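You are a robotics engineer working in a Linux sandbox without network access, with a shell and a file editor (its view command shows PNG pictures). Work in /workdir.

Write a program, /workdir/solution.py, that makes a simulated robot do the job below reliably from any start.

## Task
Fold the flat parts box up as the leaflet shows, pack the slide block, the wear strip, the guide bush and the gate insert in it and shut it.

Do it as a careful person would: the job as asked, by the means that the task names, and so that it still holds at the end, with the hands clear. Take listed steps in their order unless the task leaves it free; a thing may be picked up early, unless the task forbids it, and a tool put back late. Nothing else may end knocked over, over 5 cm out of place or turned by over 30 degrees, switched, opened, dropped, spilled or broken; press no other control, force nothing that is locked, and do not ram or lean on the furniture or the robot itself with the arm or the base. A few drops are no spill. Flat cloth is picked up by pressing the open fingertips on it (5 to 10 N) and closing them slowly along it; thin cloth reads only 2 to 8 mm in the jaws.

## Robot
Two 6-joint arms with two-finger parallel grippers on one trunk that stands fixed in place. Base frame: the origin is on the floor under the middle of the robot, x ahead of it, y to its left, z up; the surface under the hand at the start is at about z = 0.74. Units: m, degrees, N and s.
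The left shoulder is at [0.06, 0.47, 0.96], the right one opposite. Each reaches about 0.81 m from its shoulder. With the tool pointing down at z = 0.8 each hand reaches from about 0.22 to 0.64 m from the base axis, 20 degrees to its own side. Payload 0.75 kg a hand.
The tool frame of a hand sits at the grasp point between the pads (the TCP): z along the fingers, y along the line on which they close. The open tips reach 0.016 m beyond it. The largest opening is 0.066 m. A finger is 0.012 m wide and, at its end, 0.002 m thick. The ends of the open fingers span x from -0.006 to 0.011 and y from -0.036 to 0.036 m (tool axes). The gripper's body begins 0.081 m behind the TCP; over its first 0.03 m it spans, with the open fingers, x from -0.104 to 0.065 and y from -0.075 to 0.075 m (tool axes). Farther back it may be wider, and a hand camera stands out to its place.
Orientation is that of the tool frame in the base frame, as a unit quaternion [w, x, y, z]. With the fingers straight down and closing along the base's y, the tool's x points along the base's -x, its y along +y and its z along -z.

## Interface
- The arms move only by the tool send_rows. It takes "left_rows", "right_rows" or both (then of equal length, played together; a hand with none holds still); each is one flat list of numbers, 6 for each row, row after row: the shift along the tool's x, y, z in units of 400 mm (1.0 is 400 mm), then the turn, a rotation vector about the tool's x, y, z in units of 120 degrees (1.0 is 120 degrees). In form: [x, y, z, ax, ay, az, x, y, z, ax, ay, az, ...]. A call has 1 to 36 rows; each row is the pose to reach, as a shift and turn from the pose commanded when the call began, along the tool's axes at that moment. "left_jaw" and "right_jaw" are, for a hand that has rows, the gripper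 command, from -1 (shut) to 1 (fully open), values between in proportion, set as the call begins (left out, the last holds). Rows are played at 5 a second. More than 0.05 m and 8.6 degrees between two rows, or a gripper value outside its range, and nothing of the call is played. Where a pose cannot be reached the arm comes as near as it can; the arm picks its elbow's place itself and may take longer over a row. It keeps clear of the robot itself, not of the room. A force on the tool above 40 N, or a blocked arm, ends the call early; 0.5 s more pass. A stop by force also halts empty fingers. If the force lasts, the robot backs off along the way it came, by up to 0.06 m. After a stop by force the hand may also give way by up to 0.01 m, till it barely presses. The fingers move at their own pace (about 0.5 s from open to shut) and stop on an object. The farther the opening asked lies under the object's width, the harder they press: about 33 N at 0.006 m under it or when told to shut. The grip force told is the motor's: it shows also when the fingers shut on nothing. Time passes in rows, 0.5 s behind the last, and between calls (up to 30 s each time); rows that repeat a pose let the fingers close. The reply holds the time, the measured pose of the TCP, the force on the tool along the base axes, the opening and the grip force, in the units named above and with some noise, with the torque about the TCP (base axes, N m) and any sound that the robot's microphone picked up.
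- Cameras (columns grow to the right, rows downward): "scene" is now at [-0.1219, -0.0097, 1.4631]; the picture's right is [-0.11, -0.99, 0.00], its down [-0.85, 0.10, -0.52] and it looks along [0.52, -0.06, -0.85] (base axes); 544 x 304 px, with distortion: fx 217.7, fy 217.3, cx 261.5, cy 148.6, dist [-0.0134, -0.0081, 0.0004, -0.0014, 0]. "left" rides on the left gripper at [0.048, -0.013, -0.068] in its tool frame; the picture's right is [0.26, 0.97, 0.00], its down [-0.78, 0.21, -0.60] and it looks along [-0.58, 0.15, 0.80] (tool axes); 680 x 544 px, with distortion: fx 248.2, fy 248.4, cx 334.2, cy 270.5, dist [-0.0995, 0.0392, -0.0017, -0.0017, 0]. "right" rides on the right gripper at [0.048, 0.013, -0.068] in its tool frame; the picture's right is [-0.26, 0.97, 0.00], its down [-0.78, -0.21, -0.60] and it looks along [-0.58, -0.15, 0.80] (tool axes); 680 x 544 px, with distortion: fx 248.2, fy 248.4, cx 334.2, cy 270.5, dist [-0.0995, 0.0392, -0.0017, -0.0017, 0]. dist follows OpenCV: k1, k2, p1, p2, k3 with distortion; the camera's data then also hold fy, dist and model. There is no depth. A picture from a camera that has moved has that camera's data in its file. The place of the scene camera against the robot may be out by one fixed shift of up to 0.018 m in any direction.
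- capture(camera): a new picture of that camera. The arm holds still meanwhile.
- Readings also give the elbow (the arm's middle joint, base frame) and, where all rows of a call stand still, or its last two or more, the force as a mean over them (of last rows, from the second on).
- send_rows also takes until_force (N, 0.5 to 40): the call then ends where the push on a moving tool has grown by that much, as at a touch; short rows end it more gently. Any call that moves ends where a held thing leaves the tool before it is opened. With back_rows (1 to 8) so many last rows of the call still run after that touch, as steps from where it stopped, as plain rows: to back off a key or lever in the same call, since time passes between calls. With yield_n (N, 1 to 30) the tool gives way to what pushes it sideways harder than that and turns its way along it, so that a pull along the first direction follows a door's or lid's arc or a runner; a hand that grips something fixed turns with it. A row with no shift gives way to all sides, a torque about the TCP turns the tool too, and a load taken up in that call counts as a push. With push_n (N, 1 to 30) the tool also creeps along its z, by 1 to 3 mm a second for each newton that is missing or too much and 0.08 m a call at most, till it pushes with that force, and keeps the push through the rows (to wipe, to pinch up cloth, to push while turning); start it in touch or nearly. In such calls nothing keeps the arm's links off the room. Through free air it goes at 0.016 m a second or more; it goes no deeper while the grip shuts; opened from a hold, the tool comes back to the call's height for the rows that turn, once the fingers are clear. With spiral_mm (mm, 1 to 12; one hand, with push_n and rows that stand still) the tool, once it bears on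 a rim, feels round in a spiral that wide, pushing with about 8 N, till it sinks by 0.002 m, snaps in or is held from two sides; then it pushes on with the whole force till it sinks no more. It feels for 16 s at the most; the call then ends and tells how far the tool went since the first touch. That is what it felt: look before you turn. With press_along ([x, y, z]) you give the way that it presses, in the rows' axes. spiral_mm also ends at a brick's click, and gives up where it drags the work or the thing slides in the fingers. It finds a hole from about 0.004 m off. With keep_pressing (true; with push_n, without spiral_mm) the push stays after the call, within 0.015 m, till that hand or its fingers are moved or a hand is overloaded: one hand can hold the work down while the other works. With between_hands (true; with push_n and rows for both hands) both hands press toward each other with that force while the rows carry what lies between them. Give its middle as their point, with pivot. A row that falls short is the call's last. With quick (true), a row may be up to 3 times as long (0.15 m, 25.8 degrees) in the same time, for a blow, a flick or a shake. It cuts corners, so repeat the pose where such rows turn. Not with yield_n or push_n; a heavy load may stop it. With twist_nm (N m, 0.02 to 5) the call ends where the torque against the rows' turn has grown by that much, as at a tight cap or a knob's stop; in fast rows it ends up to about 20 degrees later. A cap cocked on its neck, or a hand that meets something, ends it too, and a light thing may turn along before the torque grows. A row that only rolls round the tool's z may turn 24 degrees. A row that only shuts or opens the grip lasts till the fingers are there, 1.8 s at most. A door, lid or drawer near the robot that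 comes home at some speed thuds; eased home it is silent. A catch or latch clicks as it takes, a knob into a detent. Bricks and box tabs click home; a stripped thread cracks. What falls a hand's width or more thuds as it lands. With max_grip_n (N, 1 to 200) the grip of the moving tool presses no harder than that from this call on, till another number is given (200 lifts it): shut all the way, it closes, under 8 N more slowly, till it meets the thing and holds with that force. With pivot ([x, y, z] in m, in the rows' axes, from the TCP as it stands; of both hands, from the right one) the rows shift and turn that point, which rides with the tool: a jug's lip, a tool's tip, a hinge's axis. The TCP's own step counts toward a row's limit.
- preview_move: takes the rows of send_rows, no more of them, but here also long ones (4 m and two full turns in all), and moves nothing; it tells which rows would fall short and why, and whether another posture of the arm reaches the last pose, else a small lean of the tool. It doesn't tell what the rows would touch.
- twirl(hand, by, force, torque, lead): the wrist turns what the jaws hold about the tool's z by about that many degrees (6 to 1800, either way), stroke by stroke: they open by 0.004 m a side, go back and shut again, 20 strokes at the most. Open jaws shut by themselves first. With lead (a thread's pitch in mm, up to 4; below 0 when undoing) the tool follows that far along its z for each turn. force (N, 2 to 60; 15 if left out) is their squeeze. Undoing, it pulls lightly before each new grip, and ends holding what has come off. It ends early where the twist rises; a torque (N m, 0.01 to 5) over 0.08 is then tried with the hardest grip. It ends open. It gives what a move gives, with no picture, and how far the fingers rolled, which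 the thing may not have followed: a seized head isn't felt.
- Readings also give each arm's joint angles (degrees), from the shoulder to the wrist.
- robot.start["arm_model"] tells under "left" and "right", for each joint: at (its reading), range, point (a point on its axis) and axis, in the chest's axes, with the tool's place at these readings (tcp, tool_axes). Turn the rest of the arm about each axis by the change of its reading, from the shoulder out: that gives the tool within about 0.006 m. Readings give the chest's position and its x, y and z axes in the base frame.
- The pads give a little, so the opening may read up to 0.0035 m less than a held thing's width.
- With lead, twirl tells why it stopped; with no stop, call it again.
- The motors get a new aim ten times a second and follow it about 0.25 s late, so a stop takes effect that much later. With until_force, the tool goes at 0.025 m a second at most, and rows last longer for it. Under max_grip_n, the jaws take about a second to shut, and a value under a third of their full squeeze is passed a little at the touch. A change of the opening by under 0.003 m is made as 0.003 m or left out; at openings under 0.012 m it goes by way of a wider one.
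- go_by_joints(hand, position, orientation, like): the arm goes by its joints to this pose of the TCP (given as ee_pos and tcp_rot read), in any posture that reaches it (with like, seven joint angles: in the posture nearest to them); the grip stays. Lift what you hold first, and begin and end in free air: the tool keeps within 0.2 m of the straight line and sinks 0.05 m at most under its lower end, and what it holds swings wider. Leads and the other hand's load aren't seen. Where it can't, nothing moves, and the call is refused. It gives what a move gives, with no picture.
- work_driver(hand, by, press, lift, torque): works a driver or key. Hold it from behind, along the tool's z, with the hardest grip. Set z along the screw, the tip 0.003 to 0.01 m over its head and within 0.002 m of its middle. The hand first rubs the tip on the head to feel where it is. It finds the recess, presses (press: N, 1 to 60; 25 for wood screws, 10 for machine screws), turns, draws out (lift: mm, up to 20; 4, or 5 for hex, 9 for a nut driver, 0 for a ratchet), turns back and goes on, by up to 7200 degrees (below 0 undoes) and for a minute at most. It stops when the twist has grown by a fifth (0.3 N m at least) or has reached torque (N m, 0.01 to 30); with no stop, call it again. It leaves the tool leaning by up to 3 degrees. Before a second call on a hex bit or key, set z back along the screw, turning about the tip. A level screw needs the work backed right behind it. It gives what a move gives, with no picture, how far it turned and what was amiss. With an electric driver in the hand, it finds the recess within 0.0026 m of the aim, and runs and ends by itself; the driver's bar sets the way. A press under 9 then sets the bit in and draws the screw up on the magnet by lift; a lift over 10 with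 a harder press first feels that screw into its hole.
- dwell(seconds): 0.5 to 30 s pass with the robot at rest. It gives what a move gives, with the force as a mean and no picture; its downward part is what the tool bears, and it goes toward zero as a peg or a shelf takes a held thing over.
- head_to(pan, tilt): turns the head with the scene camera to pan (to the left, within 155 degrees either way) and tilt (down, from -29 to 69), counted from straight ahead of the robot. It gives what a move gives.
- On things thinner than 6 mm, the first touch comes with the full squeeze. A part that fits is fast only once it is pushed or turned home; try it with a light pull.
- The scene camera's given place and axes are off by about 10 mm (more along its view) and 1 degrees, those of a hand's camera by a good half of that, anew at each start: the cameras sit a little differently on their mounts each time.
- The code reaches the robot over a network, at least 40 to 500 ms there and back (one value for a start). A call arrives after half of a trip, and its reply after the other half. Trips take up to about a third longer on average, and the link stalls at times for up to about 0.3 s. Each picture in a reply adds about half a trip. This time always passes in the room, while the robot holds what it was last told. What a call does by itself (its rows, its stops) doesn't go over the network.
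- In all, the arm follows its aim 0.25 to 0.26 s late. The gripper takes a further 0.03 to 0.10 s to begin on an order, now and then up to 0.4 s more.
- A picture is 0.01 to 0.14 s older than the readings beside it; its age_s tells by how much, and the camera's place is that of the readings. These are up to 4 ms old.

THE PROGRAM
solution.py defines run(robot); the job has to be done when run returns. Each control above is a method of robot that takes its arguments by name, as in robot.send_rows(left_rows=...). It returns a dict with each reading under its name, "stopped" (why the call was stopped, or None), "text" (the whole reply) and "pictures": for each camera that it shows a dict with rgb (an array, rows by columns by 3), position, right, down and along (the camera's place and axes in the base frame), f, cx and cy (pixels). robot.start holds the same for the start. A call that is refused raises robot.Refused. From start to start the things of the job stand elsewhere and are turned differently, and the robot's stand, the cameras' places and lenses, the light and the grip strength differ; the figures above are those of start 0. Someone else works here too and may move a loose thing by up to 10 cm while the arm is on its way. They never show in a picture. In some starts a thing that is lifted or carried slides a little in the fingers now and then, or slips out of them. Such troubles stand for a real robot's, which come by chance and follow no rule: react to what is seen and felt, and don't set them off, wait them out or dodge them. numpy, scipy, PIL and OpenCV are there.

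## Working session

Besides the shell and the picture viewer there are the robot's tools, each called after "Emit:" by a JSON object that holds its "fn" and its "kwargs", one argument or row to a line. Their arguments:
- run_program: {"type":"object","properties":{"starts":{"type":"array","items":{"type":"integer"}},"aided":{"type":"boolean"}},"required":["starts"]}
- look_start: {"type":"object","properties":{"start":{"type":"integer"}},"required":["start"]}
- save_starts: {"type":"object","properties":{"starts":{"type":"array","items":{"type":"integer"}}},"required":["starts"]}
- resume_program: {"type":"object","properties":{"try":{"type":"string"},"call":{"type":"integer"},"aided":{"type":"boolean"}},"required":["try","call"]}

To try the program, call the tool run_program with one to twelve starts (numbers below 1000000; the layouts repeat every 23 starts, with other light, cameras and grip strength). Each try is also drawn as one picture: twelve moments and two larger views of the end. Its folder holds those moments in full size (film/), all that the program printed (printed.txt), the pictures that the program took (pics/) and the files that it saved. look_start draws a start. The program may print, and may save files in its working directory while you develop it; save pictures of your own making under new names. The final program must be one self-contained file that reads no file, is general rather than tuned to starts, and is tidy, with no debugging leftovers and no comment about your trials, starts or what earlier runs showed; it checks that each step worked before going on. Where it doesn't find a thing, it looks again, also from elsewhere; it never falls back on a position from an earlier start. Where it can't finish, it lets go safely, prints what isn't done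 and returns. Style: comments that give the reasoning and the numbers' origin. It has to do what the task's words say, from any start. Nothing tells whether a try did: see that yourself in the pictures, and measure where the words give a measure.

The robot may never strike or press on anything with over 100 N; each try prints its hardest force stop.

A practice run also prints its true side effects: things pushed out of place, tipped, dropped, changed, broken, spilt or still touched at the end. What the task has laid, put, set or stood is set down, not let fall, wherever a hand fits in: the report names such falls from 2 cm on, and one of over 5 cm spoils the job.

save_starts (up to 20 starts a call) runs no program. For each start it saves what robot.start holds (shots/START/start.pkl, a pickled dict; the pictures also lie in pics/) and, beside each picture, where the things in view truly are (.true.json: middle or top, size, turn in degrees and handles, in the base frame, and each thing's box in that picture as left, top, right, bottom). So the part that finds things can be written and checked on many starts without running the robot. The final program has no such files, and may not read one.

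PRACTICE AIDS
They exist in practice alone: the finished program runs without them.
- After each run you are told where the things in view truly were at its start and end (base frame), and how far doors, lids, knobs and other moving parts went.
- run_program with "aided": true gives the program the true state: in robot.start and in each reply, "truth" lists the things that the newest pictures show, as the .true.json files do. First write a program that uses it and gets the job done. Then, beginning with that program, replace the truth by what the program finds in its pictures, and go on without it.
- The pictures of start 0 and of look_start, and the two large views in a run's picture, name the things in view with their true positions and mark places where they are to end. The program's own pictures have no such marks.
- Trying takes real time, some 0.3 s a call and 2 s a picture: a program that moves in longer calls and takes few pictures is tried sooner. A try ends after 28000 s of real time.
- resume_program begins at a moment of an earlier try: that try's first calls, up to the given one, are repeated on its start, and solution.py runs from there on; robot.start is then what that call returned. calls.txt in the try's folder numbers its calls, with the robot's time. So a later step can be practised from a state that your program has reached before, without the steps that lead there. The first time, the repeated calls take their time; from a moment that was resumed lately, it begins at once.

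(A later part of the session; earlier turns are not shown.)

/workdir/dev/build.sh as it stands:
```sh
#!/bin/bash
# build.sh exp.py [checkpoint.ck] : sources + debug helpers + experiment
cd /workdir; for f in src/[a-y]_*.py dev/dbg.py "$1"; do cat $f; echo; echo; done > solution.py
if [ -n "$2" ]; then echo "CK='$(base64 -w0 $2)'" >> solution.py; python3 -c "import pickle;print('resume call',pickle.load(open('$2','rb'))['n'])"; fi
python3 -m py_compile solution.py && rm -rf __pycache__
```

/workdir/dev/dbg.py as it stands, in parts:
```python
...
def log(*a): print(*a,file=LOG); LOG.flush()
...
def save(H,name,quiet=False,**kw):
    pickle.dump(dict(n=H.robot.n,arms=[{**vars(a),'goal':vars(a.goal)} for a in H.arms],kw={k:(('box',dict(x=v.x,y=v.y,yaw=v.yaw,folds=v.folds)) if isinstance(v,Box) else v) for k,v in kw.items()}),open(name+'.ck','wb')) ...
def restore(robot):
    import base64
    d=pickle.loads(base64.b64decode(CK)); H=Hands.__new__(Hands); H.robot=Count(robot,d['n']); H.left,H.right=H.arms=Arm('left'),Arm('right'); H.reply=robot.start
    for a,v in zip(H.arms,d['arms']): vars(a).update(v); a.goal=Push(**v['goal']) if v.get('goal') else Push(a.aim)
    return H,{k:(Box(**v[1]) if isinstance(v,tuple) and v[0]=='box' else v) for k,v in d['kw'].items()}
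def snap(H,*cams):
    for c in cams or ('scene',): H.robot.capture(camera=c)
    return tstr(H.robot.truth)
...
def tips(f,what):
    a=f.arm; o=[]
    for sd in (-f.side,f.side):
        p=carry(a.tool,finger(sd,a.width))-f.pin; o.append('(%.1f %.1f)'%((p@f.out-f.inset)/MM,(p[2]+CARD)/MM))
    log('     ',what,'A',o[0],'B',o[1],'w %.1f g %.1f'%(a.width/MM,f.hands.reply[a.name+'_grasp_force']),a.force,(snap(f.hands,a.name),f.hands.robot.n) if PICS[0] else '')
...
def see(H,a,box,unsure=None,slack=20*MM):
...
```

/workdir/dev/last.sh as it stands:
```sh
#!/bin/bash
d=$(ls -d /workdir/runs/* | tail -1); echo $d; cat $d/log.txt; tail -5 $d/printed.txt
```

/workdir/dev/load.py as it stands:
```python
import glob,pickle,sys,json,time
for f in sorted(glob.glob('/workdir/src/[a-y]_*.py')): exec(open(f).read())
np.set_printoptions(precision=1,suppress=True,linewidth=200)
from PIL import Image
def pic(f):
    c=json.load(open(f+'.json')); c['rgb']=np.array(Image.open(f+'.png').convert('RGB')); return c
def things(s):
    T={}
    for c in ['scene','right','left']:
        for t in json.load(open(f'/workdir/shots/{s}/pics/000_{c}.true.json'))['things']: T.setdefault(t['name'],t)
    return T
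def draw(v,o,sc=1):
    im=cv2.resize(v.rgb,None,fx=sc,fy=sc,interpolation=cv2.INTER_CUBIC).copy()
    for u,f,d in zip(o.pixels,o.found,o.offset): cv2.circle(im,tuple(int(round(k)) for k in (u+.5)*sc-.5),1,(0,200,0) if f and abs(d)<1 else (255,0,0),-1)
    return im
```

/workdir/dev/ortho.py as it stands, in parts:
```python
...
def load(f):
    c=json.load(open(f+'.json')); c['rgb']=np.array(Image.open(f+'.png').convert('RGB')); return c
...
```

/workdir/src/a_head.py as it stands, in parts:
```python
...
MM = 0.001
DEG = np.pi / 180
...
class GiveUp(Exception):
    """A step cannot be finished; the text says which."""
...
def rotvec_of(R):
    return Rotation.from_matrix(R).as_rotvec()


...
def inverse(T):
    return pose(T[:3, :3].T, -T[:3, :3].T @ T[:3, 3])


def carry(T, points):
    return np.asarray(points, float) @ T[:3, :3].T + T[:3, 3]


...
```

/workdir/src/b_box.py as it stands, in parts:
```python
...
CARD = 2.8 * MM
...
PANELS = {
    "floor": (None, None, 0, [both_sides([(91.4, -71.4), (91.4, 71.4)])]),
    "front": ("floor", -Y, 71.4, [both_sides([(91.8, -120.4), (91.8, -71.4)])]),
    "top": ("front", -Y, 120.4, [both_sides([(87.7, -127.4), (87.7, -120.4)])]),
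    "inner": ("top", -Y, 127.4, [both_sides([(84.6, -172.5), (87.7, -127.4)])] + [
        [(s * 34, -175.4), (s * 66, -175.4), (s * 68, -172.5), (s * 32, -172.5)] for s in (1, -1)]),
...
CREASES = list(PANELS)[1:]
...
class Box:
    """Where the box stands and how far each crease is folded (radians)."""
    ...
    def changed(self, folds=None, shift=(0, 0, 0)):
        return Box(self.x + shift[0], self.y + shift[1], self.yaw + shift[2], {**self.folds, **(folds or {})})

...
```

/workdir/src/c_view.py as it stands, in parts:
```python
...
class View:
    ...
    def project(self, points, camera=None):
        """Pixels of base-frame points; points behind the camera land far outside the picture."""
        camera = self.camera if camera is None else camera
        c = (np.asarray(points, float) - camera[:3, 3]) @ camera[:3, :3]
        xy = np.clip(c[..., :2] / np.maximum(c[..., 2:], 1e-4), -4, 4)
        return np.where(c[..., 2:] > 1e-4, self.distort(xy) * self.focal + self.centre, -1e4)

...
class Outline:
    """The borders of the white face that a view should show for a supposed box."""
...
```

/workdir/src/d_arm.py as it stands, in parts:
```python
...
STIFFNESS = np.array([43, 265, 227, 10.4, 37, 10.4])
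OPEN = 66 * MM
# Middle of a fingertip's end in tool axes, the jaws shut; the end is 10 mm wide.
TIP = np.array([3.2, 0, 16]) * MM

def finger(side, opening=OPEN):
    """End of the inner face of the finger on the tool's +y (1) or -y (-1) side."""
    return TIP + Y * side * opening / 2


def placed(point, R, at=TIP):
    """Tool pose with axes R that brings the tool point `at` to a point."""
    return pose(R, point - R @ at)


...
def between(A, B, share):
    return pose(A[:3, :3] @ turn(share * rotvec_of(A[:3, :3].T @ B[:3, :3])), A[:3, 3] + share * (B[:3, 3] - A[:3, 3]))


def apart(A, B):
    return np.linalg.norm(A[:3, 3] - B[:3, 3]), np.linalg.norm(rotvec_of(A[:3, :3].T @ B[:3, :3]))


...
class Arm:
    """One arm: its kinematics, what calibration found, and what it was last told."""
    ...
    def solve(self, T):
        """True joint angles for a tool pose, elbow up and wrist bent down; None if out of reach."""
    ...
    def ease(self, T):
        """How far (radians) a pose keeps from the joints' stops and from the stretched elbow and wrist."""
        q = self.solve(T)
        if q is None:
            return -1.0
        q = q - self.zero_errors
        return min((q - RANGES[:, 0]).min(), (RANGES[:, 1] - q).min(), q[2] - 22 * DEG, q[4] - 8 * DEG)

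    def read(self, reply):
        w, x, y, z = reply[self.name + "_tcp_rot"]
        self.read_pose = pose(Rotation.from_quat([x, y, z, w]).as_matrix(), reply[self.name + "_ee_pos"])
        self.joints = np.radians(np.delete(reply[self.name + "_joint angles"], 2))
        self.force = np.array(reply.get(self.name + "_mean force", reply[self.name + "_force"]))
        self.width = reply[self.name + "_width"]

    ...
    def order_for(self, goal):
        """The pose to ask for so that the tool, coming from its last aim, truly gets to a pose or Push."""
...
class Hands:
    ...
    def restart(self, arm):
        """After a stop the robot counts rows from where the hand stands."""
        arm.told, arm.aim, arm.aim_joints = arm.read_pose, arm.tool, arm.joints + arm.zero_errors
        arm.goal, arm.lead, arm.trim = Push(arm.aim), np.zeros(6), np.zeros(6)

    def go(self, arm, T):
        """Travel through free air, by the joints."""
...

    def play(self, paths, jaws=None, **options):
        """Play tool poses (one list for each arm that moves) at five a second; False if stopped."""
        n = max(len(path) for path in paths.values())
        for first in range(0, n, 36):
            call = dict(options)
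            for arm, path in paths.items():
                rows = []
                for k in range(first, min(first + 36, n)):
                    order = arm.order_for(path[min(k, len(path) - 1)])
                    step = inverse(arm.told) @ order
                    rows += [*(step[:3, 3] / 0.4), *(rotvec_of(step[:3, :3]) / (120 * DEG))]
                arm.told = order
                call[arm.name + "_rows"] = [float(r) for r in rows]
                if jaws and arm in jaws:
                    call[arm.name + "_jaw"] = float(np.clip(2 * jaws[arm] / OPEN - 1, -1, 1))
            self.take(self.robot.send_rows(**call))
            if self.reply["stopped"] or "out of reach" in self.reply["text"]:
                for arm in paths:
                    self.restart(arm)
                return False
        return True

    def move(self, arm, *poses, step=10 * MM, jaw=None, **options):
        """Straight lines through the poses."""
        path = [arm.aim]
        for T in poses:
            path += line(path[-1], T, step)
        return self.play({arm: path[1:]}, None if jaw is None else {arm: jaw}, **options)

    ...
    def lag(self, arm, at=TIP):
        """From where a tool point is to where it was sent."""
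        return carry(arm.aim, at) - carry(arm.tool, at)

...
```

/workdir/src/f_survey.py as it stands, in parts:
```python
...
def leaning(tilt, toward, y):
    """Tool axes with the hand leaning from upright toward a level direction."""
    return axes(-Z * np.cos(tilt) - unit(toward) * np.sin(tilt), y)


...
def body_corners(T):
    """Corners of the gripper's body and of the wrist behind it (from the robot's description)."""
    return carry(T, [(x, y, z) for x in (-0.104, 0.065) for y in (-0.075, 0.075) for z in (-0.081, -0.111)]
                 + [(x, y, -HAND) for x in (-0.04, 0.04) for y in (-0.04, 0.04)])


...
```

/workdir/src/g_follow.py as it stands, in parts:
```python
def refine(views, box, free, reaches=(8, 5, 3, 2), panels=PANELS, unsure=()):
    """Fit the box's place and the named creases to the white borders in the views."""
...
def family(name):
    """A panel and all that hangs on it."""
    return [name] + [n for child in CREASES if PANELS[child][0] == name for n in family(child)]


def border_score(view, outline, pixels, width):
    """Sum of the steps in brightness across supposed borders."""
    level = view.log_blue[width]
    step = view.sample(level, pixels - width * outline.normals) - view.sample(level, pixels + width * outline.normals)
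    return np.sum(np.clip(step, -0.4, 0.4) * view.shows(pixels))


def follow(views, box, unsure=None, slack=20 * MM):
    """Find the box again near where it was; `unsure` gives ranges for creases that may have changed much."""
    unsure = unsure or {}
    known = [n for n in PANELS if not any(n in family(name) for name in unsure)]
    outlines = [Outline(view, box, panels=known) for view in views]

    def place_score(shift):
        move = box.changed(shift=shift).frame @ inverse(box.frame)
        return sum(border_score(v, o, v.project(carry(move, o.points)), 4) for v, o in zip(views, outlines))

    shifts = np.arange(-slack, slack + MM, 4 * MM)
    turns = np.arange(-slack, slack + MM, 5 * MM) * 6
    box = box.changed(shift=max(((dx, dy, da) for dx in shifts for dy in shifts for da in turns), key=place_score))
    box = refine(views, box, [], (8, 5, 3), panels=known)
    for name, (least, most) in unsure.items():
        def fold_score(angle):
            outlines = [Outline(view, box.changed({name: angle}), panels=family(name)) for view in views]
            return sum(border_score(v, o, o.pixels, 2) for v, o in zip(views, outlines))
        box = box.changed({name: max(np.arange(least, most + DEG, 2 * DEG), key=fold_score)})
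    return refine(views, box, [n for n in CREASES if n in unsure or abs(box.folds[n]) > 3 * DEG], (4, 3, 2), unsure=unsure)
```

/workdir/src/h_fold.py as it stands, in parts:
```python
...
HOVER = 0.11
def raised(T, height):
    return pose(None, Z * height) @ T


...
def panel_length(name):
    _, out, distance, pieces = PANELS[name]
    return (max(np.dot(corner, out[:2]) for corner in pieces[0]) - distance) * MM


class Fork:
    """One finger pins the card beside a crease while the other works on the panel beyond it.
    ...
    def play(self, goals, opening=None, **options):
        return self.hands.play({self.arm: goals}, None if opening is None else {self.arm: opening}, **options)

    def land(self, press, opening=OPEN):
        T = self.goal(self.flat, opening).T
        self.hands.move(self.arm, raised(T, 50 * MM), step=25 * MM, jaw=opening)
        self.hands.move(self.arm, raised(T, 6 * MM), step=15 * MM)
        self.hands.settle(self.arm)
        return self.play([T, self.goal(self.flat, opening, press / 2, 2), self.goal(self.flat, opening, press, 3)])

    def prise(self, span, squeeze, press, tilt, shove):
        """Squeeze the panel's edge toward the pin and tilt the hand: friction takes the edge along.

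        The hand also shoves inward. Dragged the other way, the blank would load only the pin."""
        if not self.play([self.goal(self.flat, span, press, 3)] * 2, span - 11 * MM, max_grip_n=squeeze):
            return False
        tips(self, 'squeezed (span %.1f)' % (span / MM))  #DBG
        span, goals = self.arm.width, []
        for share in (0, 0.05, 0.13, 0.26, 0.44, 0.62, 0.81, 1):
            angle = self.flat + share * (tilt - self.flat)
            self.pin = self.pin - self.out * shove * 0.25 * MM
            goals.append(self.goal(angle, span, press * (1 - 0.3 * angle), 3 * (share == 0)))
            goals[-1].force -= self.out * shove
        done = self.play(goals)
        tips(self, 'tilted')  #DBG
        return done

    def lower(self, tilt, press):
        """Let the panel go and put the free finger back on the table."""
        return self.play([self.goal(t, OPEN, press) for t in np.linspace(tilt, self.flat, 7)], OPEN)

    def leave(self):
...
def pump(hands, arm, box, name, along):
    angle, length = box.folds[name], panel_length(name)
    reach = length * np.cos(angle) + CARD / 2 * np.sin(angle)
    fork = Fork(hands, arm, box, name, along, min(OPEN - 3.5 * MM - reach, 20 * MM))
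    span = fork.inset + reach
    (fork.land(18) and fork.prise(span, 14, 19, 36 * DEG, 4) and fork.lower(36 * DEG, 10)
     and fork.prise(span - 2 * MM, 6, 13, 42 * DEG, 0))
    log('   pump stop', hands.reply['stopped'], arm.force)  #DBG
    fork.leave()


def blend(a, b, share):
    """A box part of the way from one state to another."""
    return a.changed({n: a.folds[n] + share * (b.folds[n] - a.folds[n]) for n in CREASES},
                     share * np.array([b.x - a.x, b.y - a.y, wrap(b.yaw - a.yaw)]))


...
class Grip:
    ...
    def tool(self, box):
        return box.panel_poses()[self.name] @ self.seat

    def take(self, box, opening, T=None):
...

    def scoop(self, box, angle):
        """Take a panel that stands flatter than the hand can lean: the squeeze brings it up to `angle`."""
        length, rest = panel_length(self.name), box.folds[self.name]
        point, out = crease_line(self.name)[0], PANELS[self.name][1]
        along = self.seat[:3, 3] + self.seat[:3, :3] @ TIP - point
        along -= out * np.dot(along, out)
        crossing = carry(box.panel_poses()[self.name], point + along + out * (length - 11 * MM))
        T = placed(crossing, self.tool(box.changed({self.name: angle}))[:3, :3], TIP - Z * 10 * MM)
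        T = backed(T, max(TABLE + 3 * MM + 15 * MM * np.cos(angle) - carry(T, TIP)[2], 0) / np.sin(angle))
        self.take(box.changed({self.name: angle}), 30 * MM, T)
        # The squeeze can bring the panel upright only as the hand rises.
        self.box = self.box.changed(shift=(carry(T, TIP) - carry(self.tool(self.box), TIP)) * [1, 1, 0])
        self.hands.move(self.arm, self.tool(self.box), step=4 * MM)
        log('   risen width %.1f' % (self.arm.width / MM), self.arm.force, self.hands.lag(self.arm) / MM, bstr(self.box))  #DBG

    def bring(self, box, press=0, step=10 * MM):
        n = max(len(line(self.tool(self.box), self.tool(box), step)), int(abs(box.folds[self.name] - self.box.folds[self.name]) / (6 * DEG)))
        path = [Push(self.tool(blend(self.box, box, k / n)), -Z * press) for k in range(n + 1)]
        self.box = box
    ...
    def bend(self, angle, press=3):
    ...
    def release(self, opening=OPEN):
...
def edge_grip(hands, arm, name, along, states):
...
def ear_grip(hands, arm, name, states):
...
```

```bash
cd /workdir; dev/last.sh | head -70
```

```text
/workdir/runs/030_start0
trial 14 19 4 11
   LS -0.0 tilt -2.4 w 61.9 g 12.2 A [-78.2  -0.6   2.3] B [-140.     0.4   -0.4] [359.0 -287.5 y-67.0]  [-1.7  7.1 23.7]
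   LS 4.9 tilt 1.3 w 61.6 g 12.8 A [-78.8  -1.    2.5] B [-140.4   -0.4    3.9] [360.0 -288.5 y-67.0]  [ 0.4  8.7 14.5]
   LS 9.5 tilt 5.1 w 60.5 g 12.0 A [-79.7  -1.2   2.5] B [-139.9   -0.8    7.9] [363.0 -290.5 y-66.0]  [-0.1  8.4 15.3]
   LS 9.5 tilt 5.1 w 60.5 g 11.6 A [-79.6  -1.2   2.5] B [-139.9   -0.9    7.9] [363.0 -290.5 y-66.0]  [ 0.2  8.7 16. ]
   LS 9.5 tilt 5.1 w 60.5 g 11.8 A [-79.5  -1.3   2.5] B [-139.8   -0.9    7.9] [363.0 -290.5 y-66.0]  [-0.   8.3 16.1]
   LS 9.5 tilt 5.1 w 60.5 g 11.1 A [-79.4  -1.3   2.5] B [-139.6   -0.9    7.9] [363.0 -290.5 y-66.0]  [-0.2  8.  15.9]
   LS 9.5 tilt 5.1 w 60.5 g 11.4 A [-79.3  -1.3   2.5] B [-139.5   -0.9    7.9] [363.0 -290.5 y-66.0]  [-0.5  7.7 15.9]
   LS 12.5 tilt 7.6 w 60.2 g 12.7 A [-79.5  -1.3   2.7] B [-139.1   -1.1   10.6] [363.0 -290.5 y-66.0]  [ 1.1  9.9 15. ]
   LS 14.8 tilt 10.0 w 59.2 g 12.5 A [-80.2  -0.5   2.8] B [-138.5    0.    13.1] [365.0 -292.5 y-65.0]  [ 2.3  9.7 15. ]
trial 10 19 6 20
   LS 0.0 tilt -2.7 w 61.2 g 8.5 A [-79.2   2.1   2.4] B [-140.3    3.4   -0.4] [368.0 -296.5 y-64.0]  [-2.4 12.6 20.3]
   LS 4.0 tilt 0.6 w 59.2 g 8.7 A [-81.    2.    2.6] B [-140.2    2.9    3.2] [375.0 -305.5 y-63.0]  [ 1.   9.  12.7]
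   LS 8.3 tilt 3.7 w 58.8 g 7.9 A [-81.4   3.3   2.8] B [-140.     4.8    6.6] [376.0 -307.5 y-62.0]  [ 1.8  9.8 13.5]
   LS 8.5 tilt 4.2 w 58.4 g 9.8 A [-81.5   3.3   2.8] B [-139.7    4.8    7. ] [376.0 -307.5 y-62.0]  [ 1.2  9.2 11.9]
   LS 8.5 tilt 4.2 w 58.4 g 9.6 A [-81.3   3.2   2.8] B [-139.5    4.7    7. ] [376.0 -307.5 y-62.0]  [ 1.5  8.8 13.7]
   LS 11.2 tilt 6.4 w 58.4 g 8.8 A [-81.4   2.2   2.6] B [-139.5    3.6    9.1] [377.0 -307.5 y-62.0]  [ 2.  10.4 15.1]
   LS 14.9 tilt 9.4 w 58.1 g 8.6 A [-81.3   2.    2.9] B [-138.6    3.4   12.3] [377.0 -307.5 y-62.0]  [ 0.   8.2 14.8]
   LS 19.5 tilt 13.1 w 57.7 g 9.8 A [-80.9   2.1   3. ] B [-137.     3.4   16.1] [377.0 -307.5 y-62.0]  [-0.4  9.3 15.8]
   LS 23.4 tilt 16.4 w 57.4 g 7.6 A [-81.1   1.7   2.9] B [-136.2    2.5   19. ] [378.0 -308.5 y-62.0]  [-2.   7.4 17.9]
   LS 28.0 tilt 20.3 w 57.0 g 9.1 A [-81.7   2.3   2.7] B [-135.2    3.1   22.4] [378.0 -309.5 y-62.0]  [-3.8  7.4 25.2]
   LS 32.0 tilt 23.4 w 56.7 g 9.7 A [-81.3   2.2   2.8] B [-133.3    3.    25.3] [378.0 -309.5 y-62.0]  [-2.4  9.2 24. ]
   LS 35.9 tilt 26.8 w 56.0 g 7.7 A [-80.8   2.1   2.9] B [-130.8    2.4   28.2] [378.0 -309.5 y-62.0]  [-2.5 10.1 26.6]
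    return self._answer()
           ~~~~~~~~~~~~^^
Refused: row 2 steps farther than a row can; nothing moved
```

```bash
cd /workdir
python3 - <<'E'
s=open('src/d_arm.py').read()
a=s.index("    def play(self, paths"); b=s.index("    def move(self")
s=s[:a]+'''    def play(self, paths, jaws=None, **options):
        """Play tool poses (one list for each arm that moves) at five a second; False if stopped."""
        orders = [{arm: arm.told for arm in paths}]
        for k in range(max(len(path) for path in paths.values())):
            last, new = orders[-1], {arm: arm.order_for(path[min(k, len(path) - 1)]) for arm, path in paths.items()}
            n = 1 + int(max(max(np.divide(apart(last[arm], new[arm]), LONGEST_ROW)) for arm in paths))
            orders += [{arm: between(last[arm], new[arm], (i + 1) / n) for arm in paths} for i in range(n)]
        for first in range(1, len(orders), 36):
            call = dict(options)
            for arm in paths:
                steps = [inverse(arm.told) @ order[arm] for order in orders[first:first + 36]]
                arm.told = arm.told @ steps[-1]
                call[arm.name + "_rows"] = [float(r) for T in steps for r in (*T[:3, 3] / 0.4, *rotvec_of(T[:3, :3]) / (120 * DEG))]
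                if jaws and arm in jaws and first == 1:
                    call[arm.name + "_jaw"] = float(np.clip(2 * jaws[arm] / OPEN - 1, -1, 1))
            self.take(self.robot.send_rows(**call))
            if self.reply["stopped"] or "out of reach" in self.reply["text"]:
                log('   STOP', self.reply['text'][:200])  #DBG
                for arm in paths:
                    self.restart(arm)
                return False
        return True

'''+s[b:]
s=s.replace("OPEN = 66 * MM\n","OPEN = 66 * MM\nLONGEST_ROW = (45 * MM, 8 * DEG)\n")
open('src/d_arm.py','w').write(s)
s=open('src/h_fold.py').read()
a=s.index("    def prise(self"); b=s.index("    def lower(")
s=s[:a]+'''    def prise(self, span, squeeze, press, tilts, shove):
        """Squeeze the panel's edge toward the pin and tilt the hand: friction takes the edge along.

        The hand also shoves inward. Dragged the other way, the blank would load only the pin."""
        def goal(tilt, other=0):
            push = self.goal(tilt, span, press * (1 - 0.3 * tilt), other)
            push.force -= self.out * shove
            return push

        if not self.play([goal(self.flat, 3)] * 3, span - 18 * MM, max_grip_n=squeeze):
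            return False
        tips(self, 'squeezed (span %.1f)' % (span / MM))  #DBG
        for part in tilts:
            span = self.arm.width
            done = self.play([goal(tilt) for tilt in np.radians(part)])
            tips(self, 'tilted')  #DBG
            if not done:
                return False
        return True

'''+s[b:]
s=s.replace('''    (fork.land(18) and fork.prise(span, 14, 19, 36 * DEG, 4) and fork.lower(36 * DEG, 10)
     and fork.prise(span - 2 * MM, 6, 13, 42 * DEG, 0))''','''    (fork.land(18) and fork.prise(span, 10, 19, [(-1, 1, 3, 5, 7.5, 10), range(13, 38, 3)], 6) and fork.lower(37 * DEG, 10)
     and fork.prise(span - 2 * MM, 6, 14, [range(2, 43, 5)], 1))''')
open('src/h_fold.py','w').write(s)
E
cat > /tmp/exp.py <<'E'
def hover(H,a,box,name,along):
    T=raised(Fork(H,a,box,name,along,13*MM).goal(0,OPEN).T,HOVER)
    if apart(a.aim,T)[0]>.03 or apart(a.aim,T)[1]>.12: H.go(a,T)
def raise_panel(H,a,box,name,along):
    for i in range(5):
        hover(H,a,box,name,along)
        box=see(H,a,box,{name:(box.folds[name]-6*DEG,60*DEG)} if i else None,slack=28*MM)
        if box.folds[name]>24*DEG: return box
        pump(H,a,box,name,along)
    raise GiveUp(name)
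def ear(H,a,box,name,press):
    side=PANELS[name][0]; up=box.changed({side:90*DEG}); deep=up.changed({name:160*DEG})
    g=ear_grip(H,a,name,[up,blend(up,deep,.5),deep]); log(name,'ease',g.ease/DEG)
    H.go(a,raised(g.tool(up),.07)); box=see(H,a,box); 
    rest=box.folds[side]; up=box.changed({side:90*DEG})
    T=g.tool(up); T[:3,3]+=(carry(g.tool(box),TIP)-carry(T,TIP))*[1,1,0]/2
    g.take(up,44*MM,T); log(snap(H,'right'))
    for ang in (90,160): g.bend(ang*DEG,press); log(snap(H,'right'),a.force,H.lag(a)/MM)
    g.bend(92*DEG,1); g.release(30*MM)
    return see(H,a,g.box.changed({side:rest}),{name:(30*DEG,110*DEG)})
def run(robot):
    H,kw=restore(robot); box=kw['box']; a=H.right
    name='left side'
    box=raise_panel(H,a,box,name,0)
    g0=box.changed({name:box.folds[name]+27*DEG})
    g=edge_grip(H,a,name,0,[g0,g0.changed({name:90*DEG}),g0.changed({name:135*DEG})]); log('ease',g.ease/DEG)
    g.scoop(box,g0.folds[name]); log(snap(H,'right'))
    g.bend(90*DEG,2); log(snap(H,'right'),a.force)
    g.bend(140*DEG); log(snap(H,'right'),a.force,H.lag(a)/MM)
    g.bend(85*DEG,1); g.bring(Box(.40,-.25,-95*DEG,g.box.folds),1,15*MM); g.bend(76*DEG,0); g.release()
    box=g.box; hover(H,a,box,name,0); box=see(H,a,box,{name:(30*DEG,90*DEG)})
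    for name,press in (('right back ear',4),('right front ear',2),('left front ear',4),('left back ear',6)):
        box=ear(H,a,box,name,press)
E
dev/build.sh /tmp/exp.py runs/027_start0/095.ck
```

```text
resume call 95
```

Emit:
{"fn": "resume_program", "kwargs": {
  "try": "027_start0",
  "call": 95,
  "aided": true
}}

```text
start 0: the program ran to its end; ended at 312 s after 108 calls; force stops 0; side effects: none; picture: runs/031_start0/film.png
truly, at the start (base frame, m): flat parts box middle [0.352, -0.146, 0.741], turned -98.0 degrees; slide block middle [0.473, 0.059, 0.761], turned 160.0 degrees; flat parts box inside top [0.354, -0.146, 0.743], turned -98.0 degrees; wear strip middle [0.417, 0.172, 0.76], turned 160.0 degrees; guide bush middle [0.387, 0.091, 0.761], turned 160.0 degrees; gate insert middle [0.503, 0.14, 0.76], turned 160.0 degrees; flat parts box right side middle [0.336, -0.261, 0.741], turned to 0.0 degrees (shut 90.0, open 0.0); flat parts box back wall middle [0.448, -0.159, 0.741], turned to -0.0 degrees (shut 90.0, open 0.0); flat parts box right back ear middle [0.431, -0.274, 0.741], turned to 0.0 degrees (shut 90.0, open 0.0); flat parts box front wall middle [0.257, -0.132, 0.741], turned to -0.0 degrees (shut 90.0, open 0.0); flat parts box right front ear middle [0.239, -0.247, 0.741], turned to -0.0 degrees (shut 90.0, open 0.0); grey kit board middle [0.449, 0.123, 0.746], turned 160.0 degrees; flat parts box wall top middle [0.23, -0.128, 0.741], turned to -0.0 degrees (shut 90.0, open 0.0); flat parts box left side middle [0.369, -0.031, 0.741], turned to 0.0 degrees (shut 90.0, open 0.0); flat parts box lid middle [0.538, -0.172, 0.741], turned to 0.0 degrees (shut 90.0, open 0.0); flat parts box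 right lid wing middle [0.526, -0.277, 0.741], turned to 0.0 degrees (shut 90.0, open 0.0)
truly, at the end (base frame, m): flat parts box middle [0.402, -0.246, 0.742], turned -98.0 degrees; slide block middle [0.473, 0.059, 0.761], turned 160.0 degrees; flat parts box inside top [0.404, -0.246, 0.743], turned -98.0 degrees; wear strip middle [0.417, 0.172, 0.76], turned 160.0 degrees; guide bush middle [0.387, 0.091, 0.761], turned 160.0 degrees; gate insert middle [0.503, 0.14, 0.76], turned 160.0 degrees; flat parts box left back ear middle [0.483, -0.184, 0.772], turned to 83.1 degrees (shut 90.0, open 0.0); flat parts box left side middle [0.416, -0.149, 0.765], turned to 74.3 degrees (shut 90.0, open 0.0); flat parts box back wall middle [0.498, -0.259, 0.742], turned to -0.0 degrees (shut 90.0, open 0.0); flat parts box right back ear middle [0.463, -0.328, 0.773], turned to 83.6 degrees (shut 90.0, open 0.0); flat parts box left front ear middle [0.341, -0.167, 0.773], turned to 84.0 degrees (shut 90.0, open 0.0); flat parts box left lid wing middle [0.605, -0.167, 0.742], turned to 0.3 degrees (shut 90.0, open 0.0); flat parts box lid middle [0.588, -0.271, 0.742], turned to 0.0 degrees (shut 90.0, open 0.0); flat parts box right side middle [0.389, -0.344, 0.765], turned to 72.2 degrees (shut 90.0, open 0.0); flat parts box right front ear middle [0.322, -0.307, 0.774], turned to 83.2 degrees (shut 90.0, open 0.0); flat parts box front wall middle [0.307, -0.233, 0.742], turned to 0.6 degrees (shut 90.0, open 0.0)
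truly, parts that move: flat parts box right side turns from 90 (shut) to 0 (open) degrees: 0 at the start, 0 to 92.9 on the way, 72.2 at the end; flat parts box back wall turns from 90 (shut) to 0 (open) degrees: -0 at the start, -1.9 to 1.5 on the way, -0 at the end; flat parts box right back ear turns from 90 (shut) to 0 (open) degrees: 0 at the start, -1 to 157.6 on the way, 83.6 at the end; flat parts box front wall turns from 90 (shut) to 0 (open) degrees: -0 at the start, -0.1 to 1.7 on the way, 0.6 at the end; flat parts box right front ear turns from 90 (shut) to 0 (open) degrees: -0 at the start, -1 to 156.7 on the way, 83.2 at the end; flat parts box wall top turns from 90 (shut) to 0 (open) degrees: -0 at the start, -0 to 0.1 on the way, 0.1 at the end; flat parts box left side turns from 90 (shut) to 0 (open) degrees: 0 at the start, 0 to 139.5 on the way, 74.3 at the end; flat parts box lid turns from 90 (shut) to 0 (open) degrees: 0 at the start, -0.1 to 0.1 on the way, 0 at the end
```

```bash
cd /workdir; dev/last.sh | head -70
```

```text
/workdir/runs/031_start0
seen [358.4 -287.5 y-67.2] RS=75 fit 0.96 | true [366 -288 741 y-67 t0] RS=72
  ck 97
      squeezed (span 62.5) A (-15.1 2.2) B (47.8 -0.7) w 63.0 g 9.2 [-2.2 11.5 21.8] 
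      tilted A (-25.3 2.7) B (34.4 10.6) w 60.2 g 8.3 [ 0.5  8.6 14.5] 
      tilted A (-29.6 3.2) B (17.8 33.4) w 56.3 g 8.2 [-2.   9.9 25.9] 
      squeezed (span 60.5) A (-18.8 2.5) B (38.2 0.2) w 57.0 g 4.3 [ 1.6 -0.5 17.4] 
      tilted A (-15.3 3.9) B (18.9 31.8) w 44.1 g 5.7 [ 0.6  3.9 11.9] 
   pump stop None [ 0.6  3.9 11.9]
seen [367.8 -299.3 y-63.6] RS=75 LS=25 fit 0.98 | true [375 -301 741 y-64 t0] LS=24 RS=71
  ck 110
ease 31.060780770780436
   grip width 7.7 [-0.   2.   7.7] [-0.7  0.8 -1.1]
   risen width 2.1 [ 3.9  4.5 -4.3] [-3.1  3.3 -2.6] [361.8 -287.2 y-63.6] RS=75 LS=52
[373 -297 741 y-64 t0] LS=49 RS=71
[372 -292 741 y-64 t0] LS=87 RS=71 [4.1 2.1 6.7]
[373 -291 741 y-64 t0] LS=140 LBE=-5 LFE=-5 RS=71 [-6.8 -7.5 18.9] [-7.   6.2 -3.4]
seen [396.5 -243.2 y-94.7] RS=74 LS=74 fit 0.83 | true [404 -245 741 y-95 t0] LS=74 RS=71
  ck 128
right back ear ease 34.65482463863751
seen [397.4 -244.5 y-94.6] RS=72 LS=73 fit 0.85 | true [404 -245 741 y-95 t0] RS=71 LS=74
  ck 131
   grip width 1.8 [1.9 0.9 5.2] [ 0.  -0.5  0. ]
[400 -251 743 y-94 t2] RS=89 LS=74
[400 -251 743 y-93 t1] RBE=87 RS=92 LS=74 [7.4 3.5 1. ] [-0.4  2.3  0.2]
[400 -251 741 y-93 t0] RBE=158 RS=93 LS=74 [8.4 4.  0. ] [ 0.5  0.8 -0.1]
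seen [395.3 -249.5 y-92.5] RS=73 LS=76 RBE=84 fit 0.92 | true [401 -251 742 y-93 t0] RBE=84 RS=73 LS=73
  ck 149
right front ear ease 21.937070865702456
seen [394.1 -251.3 y-92.6] RS=73 LS=77 RBE=84 fit 0.88 | true [401 -251 742 y-93 t0] RS=73 RBE=84 LS=73
  ck 152
   grip width 1.8 [1.3 0.2 6.6] [ 1.3 -0.9  1.9]
[401 -256 743 y-93 t2] FW=2 RS=90 RBE=84 LS=73 BW=-2
[403 -257 742 y-95 t0] RFE=87 RS=92 RBE=84 LS=73 [-7.4 -4.1  2.8] [ 1.9 -0.7  1.2]
[403 -257 742 y-96 t0] RFE=157 RS=92 RBE=84 LS=73 [2.3 1.9 5.5] [ 0.9 -1.4  0.7]
seen [397.4 -255.9 y-95.0] RS=73 LS=77 RBE=84 RFE=83 fit 0.85 | true [404 -257 741 y-95 t0] RFE=83 RS=73 RBE=84 LS=73
  ck 166
left front ear ease 34.48531773748789
seen [396.0 -254.0 y-95.3] RS=74 LS=74 RBE=83 RFE=84 fit 0.87 | true [404 -257 741 y-95 t0] LS=73 RFE=83 RS=73 RBE=84
  ck 169
   grip width 1.8 [1.3 2.1 6.3] [0.2 0.8 0.7]
[404 -254 743 y-96 t2] LS=88 FW=2 RFE=83 RS=72 BW=-2 RBE=84
[405 -254 742 y-94 t0] LFE=88 LS=91 RFE=83 RS=72 RBE=84 [-3.7 -2.5  5.6] [1.7 1.4 0.4]
[404 -253 741 y-94 t0] LFE=157 LS=91 RFE=83 RS=72 RBE=84 [-8.4 -7.   6.6] [0.9 0.9 0.5]
seen [397.9 -251.9 y-94.2] RS=74 LS=76 RBE=83 RFE=84 LFE=84 fit 0.87 | true [405 -254 742 y-94 t0] LFE=84 LS=74 RFE=83 RS=72 RBE=84
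  ck 184
left back ear ease 21.96302181203561
seen [400.0 -250.5 y-94.3] RS=75 LS=75 RBE=84 RFE=84 LFE=85 fit 0.86 | true [405 -254 742 y-94 t0] LS=74 RBE=84 LFE=84 RS=72
  ck 187
   grip width 1.8 [-0.6 -0.3  4.8] [-0.3  0.2  1.9]
[404 -247 742 y-95 t1] LS=90 RBE=84 LFE=84 RS=72
[403 -248 742 y-95 t0] LBE=88 LS=91 RBE=84 LFE=84 RS=72 RFE=83 [6.9 5.6 5.1] [ 2.  -0.4  2.3]
[402 -247 741 y-98 t0] LBE=156 LS=91 LFE=84 RBE=84 RS=72 RFE=83 [-9.1 -7.   9.5] [2.1 0.8 2.1]
seen [396.3 -244.4 y-97.5] RS=75 LS=75 RBE=84 LBE=83 RFE=84 LFE=84 fit 0.91 | true [402 -246 742 y-98 t0] LBE=83 LS=74 RBE=84 LFE=84 RS=72 RFE=83
  ck 203
```

```bash
cd /workdir
cat > /tmp/t.py <<'E'
exec(open('dev/load.py').read())
def log(*a): pass
a=Arm('right'); l=Arm('left')
def deck(T):
    c=body_corners(T); return min(max(p[0]-.155,p[2]-.9) for p in c)
for x,y in ((.36,-.22),(.38,-.24),(.40,-.26),(.38,-.28)):
  for yaw in (-100,-120,-135,-150,-170):
    box=Box(x,y,yaw*DEG); o=[]
    for name,sts in (('inner',[dict(top=25,inner=25),dict(top=45,inner=45),dict(top=72,inner=72),dict(front=90,top=26,inner=26)]),('flap',[dict(flap=55),dict(flap=90),dict(flap=143)])):
        S=[box.changed({k:v*DEG for k,v in s.items()}) for s in sts]
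        g=edge_grip(None,a,name,0,S); f=Fork(None,a,box,name,0,.017)
        o.append('%s grip %.0f deck %.0f fork %.0f deck %.0f'%(name,g.ease/DEG,min(deck(g.tool(s)) for s in S)/MM,f.ease/DEG,deck(f.goal(0,OPEN).T)/MM))
    print(x,y,yaw,*o,carry(box.frame,[[-.085,-.172,0],[.07,.294,0]])[:,:2].ravel()*1000)
print()
for x,y in ((.33,-.17),(.35,-.19),(.35,-.21),(.37,-.21)):
  for yaw in (-80,-95,-110):
    box=Box(x,y,yaw*DEG); o=[]
    for P in ((-75,96),(-60,140)):
        p=carry(box.frame,np.r_[P,2.8]*MM); to=(l.shoulder-p)*[1,1,0]
        o.append([round(l.ease(placed(p,leaning(t*DEG,to,np.cross(Z,to))))/DEG) for t in (35,45,55)])
    print(x,y,yaw,o)
E
python3 /tmp/t.py
```

```text
0.36 -0.22 -100 inner grip 24 deck -82 fork 23 deck -21 flap grip -57 deck 240 fork -0 deck 378 [ 205.4 -106.4  637.4 -340. ]
0.36 -0.22 -120 inner grip 26 deck -69 fork 29 deck -15 flap grip -57 deck 223 fork 17 deck 320 [ 253.5  -60.4  579.6 -427.6]
0.36 -0.22 -135 inner grip 27 deck -37 fork 33 deck 7 flap grip 7 deck 194 fork 26 deck 299 [ 298.5  -38.3  518.4 -477.4]
0.36 -0.22 -150 inner grip 19 deck -28 fork 31 deck 42 flap grip 22 deck 194 fork 31 deck 249 [ 347.6  -28.5  446.4 -509.6]
0.36 -0.22 -170 inner grip 4 deck 51 fork 27 deck 106 flap grip 29 deck 160 fork 26 deck 178 [ 413.8  -35.9  342.1 -521.7]
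0.38 -0.24 -100 inner grip 23 deck -70 fork 22 deck -1 flap grip -57 deck 260 fork -57 deck 398 [ 225.4 -126.4  657.4 -360. ]
0.38 -0.24 -120 inner grip 25 deck -49 fork 28 deck 5 flap grip -57 deck 243 fork 14 deck 340 [ 273.5  -80.4  599.6 -447.6]
0.38 -0.24 -135 inner grip 27 deck -17 fork 32 deck 27 flap grip -0 deck 214 fork 23 deck 319 [ 318.5  -58.3  538.4 -497.4]
0.38 -0.24 -150 inner grip 20 deck 31 fork 32 deck 62 flap grip 18 deck 178 fork 32 deck 269 [ 367.6  -48.5  466.4 -529.6]
0.38 -0.24 -170 inner grip 7 deck 71 fork 28 deck 126 flap grip 30 deck 180 fork 29 deck 198 [ 433.8  -55.9  362.1 -541.7]
0.4 -0.26 -100 inner grip 23 deck -50 fork 22 deck 19 flap grip -57 deck 280 fork -57 deck 418 [ 245.4 -146.4  677.4 -380. ]
0.4 -0.26 -120 inner grip 24 deck -29 fork 27 deck 25 flap grip -57 deck 263 fork 9 deck 360 [ 293.5 -100.4  619.6 -467.6]
0.4 -0.26 -135 inner grip 26 deck 2 fork 32 deck 47 flap grip -57 deck 249 fork 19 deck 339 [ 338.5  -78.3  558.4 -517.4]
0.4 -0.26 -150 inner grip 22 deck 51 fork 33 deck 82 flap grip 14 deck 198 fork 29 deck 289 [ 387.6  -68.5  486.4 -549.6]
0.4 -0.26 -170 inner grip 9 deck 91 fork 29 deck 146 flap grip 29 deck 200 fork 32 deck 218 [ 453.8  -75.9  382.1 -561.7]
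0.38 -0.28 -100 inner grip 25 deck -62 fork 18 deck -1 flap grip -57 deck 260 fork -2 deck 398 [ 225.4 -166.4  657.4 -400. ]
0.38 -0.28 -120 inner grip 27 deck -49 fork 24 deck 5 flap grip -57 deck 243 fork 15 deck 340 [ 273.5 -120.4  599.6 -487.6]
0.38 -0.28 -135 inner grip 29 deck -17 fork 28 deck 27 flap grip -3 deck 214 fork 23 deck 319 [ 318.5  -98.3  538.4 -537.4]
0.38 -0.28 -150 inner grip 26 deck 31 fork 31 deck 62 flap grip 17 deck 178 fork 30 deck 269 [ 367.6  -88.5  466.4 -569.6]
0.38 -0.28 -170 inner grip 15 deck 71 fork 27 deck 126 flap grip 31 deck 180 fork 28 deck 198 [ 433.8  -95.9  362.1 -581.7]

0.33 -0.17 -80 [[-5, -5, -5], [-5, -5, -5]]
0.33 -0.17 -95 [[-5, -5, -5], [-5, -5, -7]]
0.33 -0.17 -110 [[-5, -5, -7], [-57, -57, -5]]
0.35 -0.19 -80 [[-5, -5, -5], [-5, -5, -6]]
0.35 -0.19 -95 [[-5, -5, -6], [-57, -7, -5]]
0.35 -0.19 -110 [[-57, -5, -5], [-57, -57, -57]]
0.35 -0.21 -80 [[-5, -5, -5], [-7, -5, -6]]
0.35 -0.21 -95 [[-8, -5, -6], [-57, -57, -8]]
0.35 -0.21 -110 [[-57, -57, -5], [-57, -57, -57]]
0.37 -0.21 -80 [[-5, -5, -5], [-57, -5, -5]]
0.37 -0.21 -95 [[-57, -5, -5], [-57, -57, -57]]
0.37 -0.21 -110 [[-57, -57, -10], [-57, -57, -57]]
```

```bash
cd /workdir; python3 - <<'E'
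s=open('src/g_follow.py').read()
a=s.index("def follow(")
s=s[:a]+'''def follow(views, box, unsure=None, slack=20 * MM):
    """Find the box again near where it was; `unsure` gives ranges for creases that may have changed much.

    The wall top is too narrow to be searched for alone; it is taken to fold as far as the inner wall."""
    unsure = unsure or {}
    known = [n for n in PANELS if not any(n in family(name) for name in unsure)]
    outlines = [Outline(view, box, panels=known) for view in views]

    def place_score(shift):
        move = box.changed(shift=shift).frame @ inverse(box.frame)
        return sum(border_score(v, o, v.project(carry(move, o.points)), 4) for v, o in zip(views, outlines))

    shifts = np.arange(-slack, slack + MM, 4 * MM)
    turns = np.arange(-slack, slack + MM, 5 * MM) * 6
    box = box.changed(shift=max(((dx, dy, da) for dx in shifts for dy in shifts for da in turns), key=place_score))
    box = refine(views, box, [], (8, 5, 3), panels=known)
    loose = []
    for name, (least, most) in unsure.items():
        names = ("top", "inner") if name == "top" else (name,)
        loose += names

        def fold_score(trial):
            outlines = [Outline(view, trial, panels=family(name)) for view in views]
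            return sum(border_score(v, o, o.pixels, 2) for v, o in zip(views, outlines))

        box = max((box.changed(dict.fromkeys(names, angle)) for angle in np.arange(least, most + DEG, 2 * DEG / len(names))),
                  key=fold_score)
    return refine(views, box, [n for n in CREASES if n in loose or abs(box.folds[n]) > 3 * DEG], (4, 3, 2), unsure=loose)
'''
open('src/g_follow.py','w').write(s)
s=open('src/h_fold.py').read()
s=s.replace('''    angle, length = box.folds[name], panel_length(name)
    reach = length * np.cos(angle) + CARD / 2 * np.sin(angle)
    fork = Fork(hands, arm, box, name, along, min(OPEN - 3.5 * MM - reach, 20 * MM))
''','''    angle, length = box.folds[name], panel_length(name)
    if name == "top":
        angle, length = angle + box.folds["inner"], length + panel_length("inner")
    reach = length * np.cos(angle) + CARD / 2 * np.sin(angle)
    fork = Fork(hands, arm, box, name, along, min(OPEN - 3.5 * MM - reach, 20 * MM))
''')
s=s.replace('''    def lower(self, tilt, press):
        """Let the panel go and put the free finger back on the table."""
''','''    def lower(self, tilt, press):
        """Let the panel go and put the free finger back on the table; the blank stays where it has slid to."""
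        self.pin = self.pin - self.hands.lag(self.arm, finger(-self.side, self.arm.width)) * [1, 1, 0]
''')
s=s.replace("fork.prise(span - 2 * MM, 6, 14, [range(2, 43, 5)], 1))","fork.prise(span - 2 * MM, 7, 15, [range(2, 43, 4)], 3))")
s=s.replace('''        length, rest = panel_length(self.name), box.folds[self.name]
''','''        length = panel_length(self.name)
''')
s=s.replace('''    def scoop(self, box, angle):
        """Take a panel that stands flatter than the hand can lean: the squeeze brings it up to `angle`."""
''','''    def scoop(self, box, held):
        """Take a panel that stands flatter than the hand can lean: the squeeze brings it up to the state `held`."""
        angle = np.arcsin(-self.tool(held)[2, 2])
''').replace("self.tool(box.changed({self.name: angle}))[:3, :3]","self.tool(held)[:3, :3]").replace("self.take(box.changed({self.name: angle}), 30 * MM, T)","self.take(held, 30 * MM, T)")
open('src/h_fold.py','w').write(s)
E
cat > /tmp/lib.py <<'E'
def deg(**k): return {n.replace('_',' '):v*DEG for n,v in k.items()}
def hover(H,a,box,name,along):
    T=raised(Fork(H,a,box,name,along,13*MM).goal(0,OPEN).T,HOVER)
    if apart(a.aim,T)[0]>.03 or apart(a.aim,T)[1]>.12: H.go(a,T)
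def raise_panel(H,a,box,name,along):
    for i in range(5):
        hover(H,a,box,name,along)
        box=see(H,a,box,{name:(box.folds[name]-6*DEG,(30 if name=='top' else 60)*DEG)} if i else None,slack=28*MM)
        if box.folds[name]+(box.folds['inner'] if name=='top' else 0)>20*DEG: return box
        pump(H,a,box,name,along)
    raise GiveUp(name)
def shift_box(H,a,box,x,y,yaw):
    gs=[]
    for name in ('right side','left side'):
        up=box.changed({name:88*DEG}); there=Box(x,y,yaw*DEG,up.folds)
        g=edge_grip(H,a,name,0,[blend(up,there,k/4) for k in range(5)]); gs.append((g.ease,name,g,up,there))
    _,name,g,up,there=max(gs,key=lambda k:k[0]); log('shift by',name,g.ease/DEG)
    H.go(a,raised(g.tool(up),.08)); box=see(H,a,box); rest=box.folds[name]; up=box.changed({name:88*DEG})
    g.take(up,44*MM); g.bring(Box(x,y,yaw*DEG,up.folds),1,15*MM); g.release(44*MM)
    return see(H,a,g.box.changed({name:rest}))
def pin_pose(l,p):
    to=(l.shoulder-p)*[1,1,0]
    for t in range(20,60,3):
        T=placed(p,leaning(t*DEG,to,np.cross(to,Z)),TIP+X*4*MM*0)
        if l.ease(T)>8*DEG: log('pin lean',t,l.solve(T)/DEG); return T
    raise GiveUp('pin')
E
cat > /tmp/e.py <<'E'
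def run(robot):
    H,kw=restore(robot); box=kw['box']; a=H.right; l=H.left
    box=shift_box(H,a,box,.37,-.27,-150)
    box=raise_panel(H,a,box,'top',0)
    h=(box.folds['top']+box.folds['inner'])/2+14*DEG
    S=[box.changed(s) for s in (dict(top=h,inner=h),deg(top=45,inner=45),deg(top=72,inner=72),deg(front=92,top=26,inner=26))]
    g=edge_grip(H,a,'inner',0,S); log('ease',g.ease/DEG)
    g.scoop(box,S[0]); log(snap(H,'right'))
    for s,N in ((deg(top=72,inner=72),3),(deg(front=40,top=40,inner=40),1),(deg(front=92,top=26,inner=26),2),(deg(front=45,top=34,inner=34),0)):
        g.bring(g.box.changed(s),N); log(snap(H,'right'),a.force,H.lag(a)/MM)
    g.release(44*MM); box=see(H,a,g.box,{'front':(10*DEG,70*DEG),'top':(10*DEG,50*DEG)})
    box=shift_box(H,a,box,.35,-.20,-95)
    save(H,'hem',box=box)
E
cat /tmp/lib.py /tmp/e.py > /tmp/exp.py; dev/build.sh /tmp/exp.py runs/031_start0/203.ck
```

```text
resume call 203
```

Emit:
{"fn": "resume_program", "kwargs": {
  "try": "031_start0",
  "call": 203,
  "aided": true
}}

```text
start 0: the program ran to its end; ended at 408 s after 65 calls; force stops 0; side effects: none; picture: runs/032_start0/film.png
truly, at the start (base frame, m): flat parts box middle [0.352, -0.146, 0.741], turned -98.0 degrees; slide block middle [0.473, 0.059, 0.761], turned 160.0 degrees; flat parts box inside top [0.354, -0.146, 0.743], turned -98.0 degrees; wear strip middle [0.417, 0.172, 0.76], turned 160.0 degrees; guide bush middle [0.387, 0.091, 0.761], turned 160.0 degrees; gate insert middle [0.503, 0.14, 0.76], turned 160.0 degrees; flat parts box right side middle [0.336, -0.261, 0.741], turned to 0.0 degrees (shut 90.0, open 0.0); flat parts box back wall middle [0.448, -0.159, 0.741], turned to -0.0 degrees (shut 90.0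, open 0.0); flat parts box right back ear middle [0.431, -0.274, 0.741], turned to 0.0 degrees (shut 90.0, open 0.0); flat parts box front wall middle [0.257, -0.132, 0.741], turned to -0.0 degrees (shut 90.0, open 0.0); flat parts box right front ear middle [0.239, -0.247, 0.741], turned to -0.0 degrees (shut 90.0, open 0.0); grey kit board middle [0.449, 0.123, 0.746], turned 160.0 degrees; flat parts box wall top middle [0.23, -0.128, 0.741], turned to -0.0 degrees (shut 90.0, open 0.0); flat parts box left side middle [0.369, -0.031, 0.741], turned to 0.0 degrees (shut 90.0, open 0.0); flat parts box lid middle [0.538, -0.172, 0.741], turned to 0.0 degrees (shut 90.0, open 0.0); flat parts box right lid wing middle [0.526, -0.277, 0.741], turned to 0.0 degrees (shut 90.0, open 0.0)
truly, at the end (base frame, m): flat parts box middle [0.357, -0.203, 0.742], turned -96.0 degrees; slide block middle [0.473, 0.059, 0.761], turned 160.0 degrees; flat parts box inside top [0.359, -0.203, 0.743], turned -96.0 degrees; wear strip middle [0.417, 0.172, 0.76], turned 160.0 degrees; guide bush middle [0.387, 0.091, 0.761], turned 160.0 degrees; gate insert middle [0.503, 0.14, 0.76], turned 160.0 degrees; flat parts box left side middle [0.367, -0.105, 0.765], turned to 74.3 degrees (shut 90.0, open 0.0); flat parts box left front ear middle [0.293, -0.126, 0.773], turned to 83.5 degrees (shut 90.0, open 0.0); flat parts box left back ear middle [0.436, -0.139, 0.772], turned to 82.6 degrees (shut 90.0, open 0.0); flat parts box front wall middle [0.262, -0.193, 0.742], turned to 0.1 degrees (shut 90.0, open 0.0); flat parts box back wall middle [0.453, -0.213, 0.742], turned to -0.0 degrees (shut 90.0, open 0.0); flat parts box inner wall middle [0.225, -0.189, 0.766], turned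 to 71.9 degrees (shut 90.0, open 0.0); flat parts box wall top middle [0.234, -0.19, 0.742], turned to 5.1 degrees (shut 90.0, open 0.0); flat parts box right front ear middle [0.279, -0.267, 0.774], turned to 82.8 degrees (shut 90.0, open 0.0); flat parts box right back ear middle [0.421, -0.283, 0.773], turned to 83.2 degrees (shut 90.0, open 0.0); flat parts box right side middle [0.347, -0.302, 0.765], turned to 71.9 degrees (shut 90.0, open 0.0)
truly, parts that move: flat parts box right side turns from 90 (shut) to 0 (open) degrees: 0 at the start, 0 to 92.9 on the way, 71.9 at the end; flat parts box back wall turns from 90 (shut) to 0 (open) degrees: -0 at the start, -1.9 to 4.7 on the way, -0 at the end; flat parts box right back ear turns from 90 (shut) to 0 (open) degrees: 0 at the start, -1 to 157.6 on the way, 83.2 at the end; flat parts box front wall turns from 90 (shut) to 0 (open) degrees: -0 at the start, -0.2 to 5.9 on the way, 0.1 at the end; flat parts box right front ear turns from 90 (shut) to 0 (open) degrees: -0 at the start, -1 to 156.7 on the way, 82.8 at the end; flat parts box wall top turns from 90 (shut) to 0 (open) degrees: -0 at the start, -0 to 17.4 on the way, 5.1 at the end; flat parts box left side turns from 90 (shut) to 0 (open) degrees: 0 at the start, 0 to 139.5 on the way, 74.3 at the end; flat parts box lid turns from 90 (shut) to 0 (open) degrees: 0 at the start, -0.1 to 0.1 on the way, 0 at the end
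```

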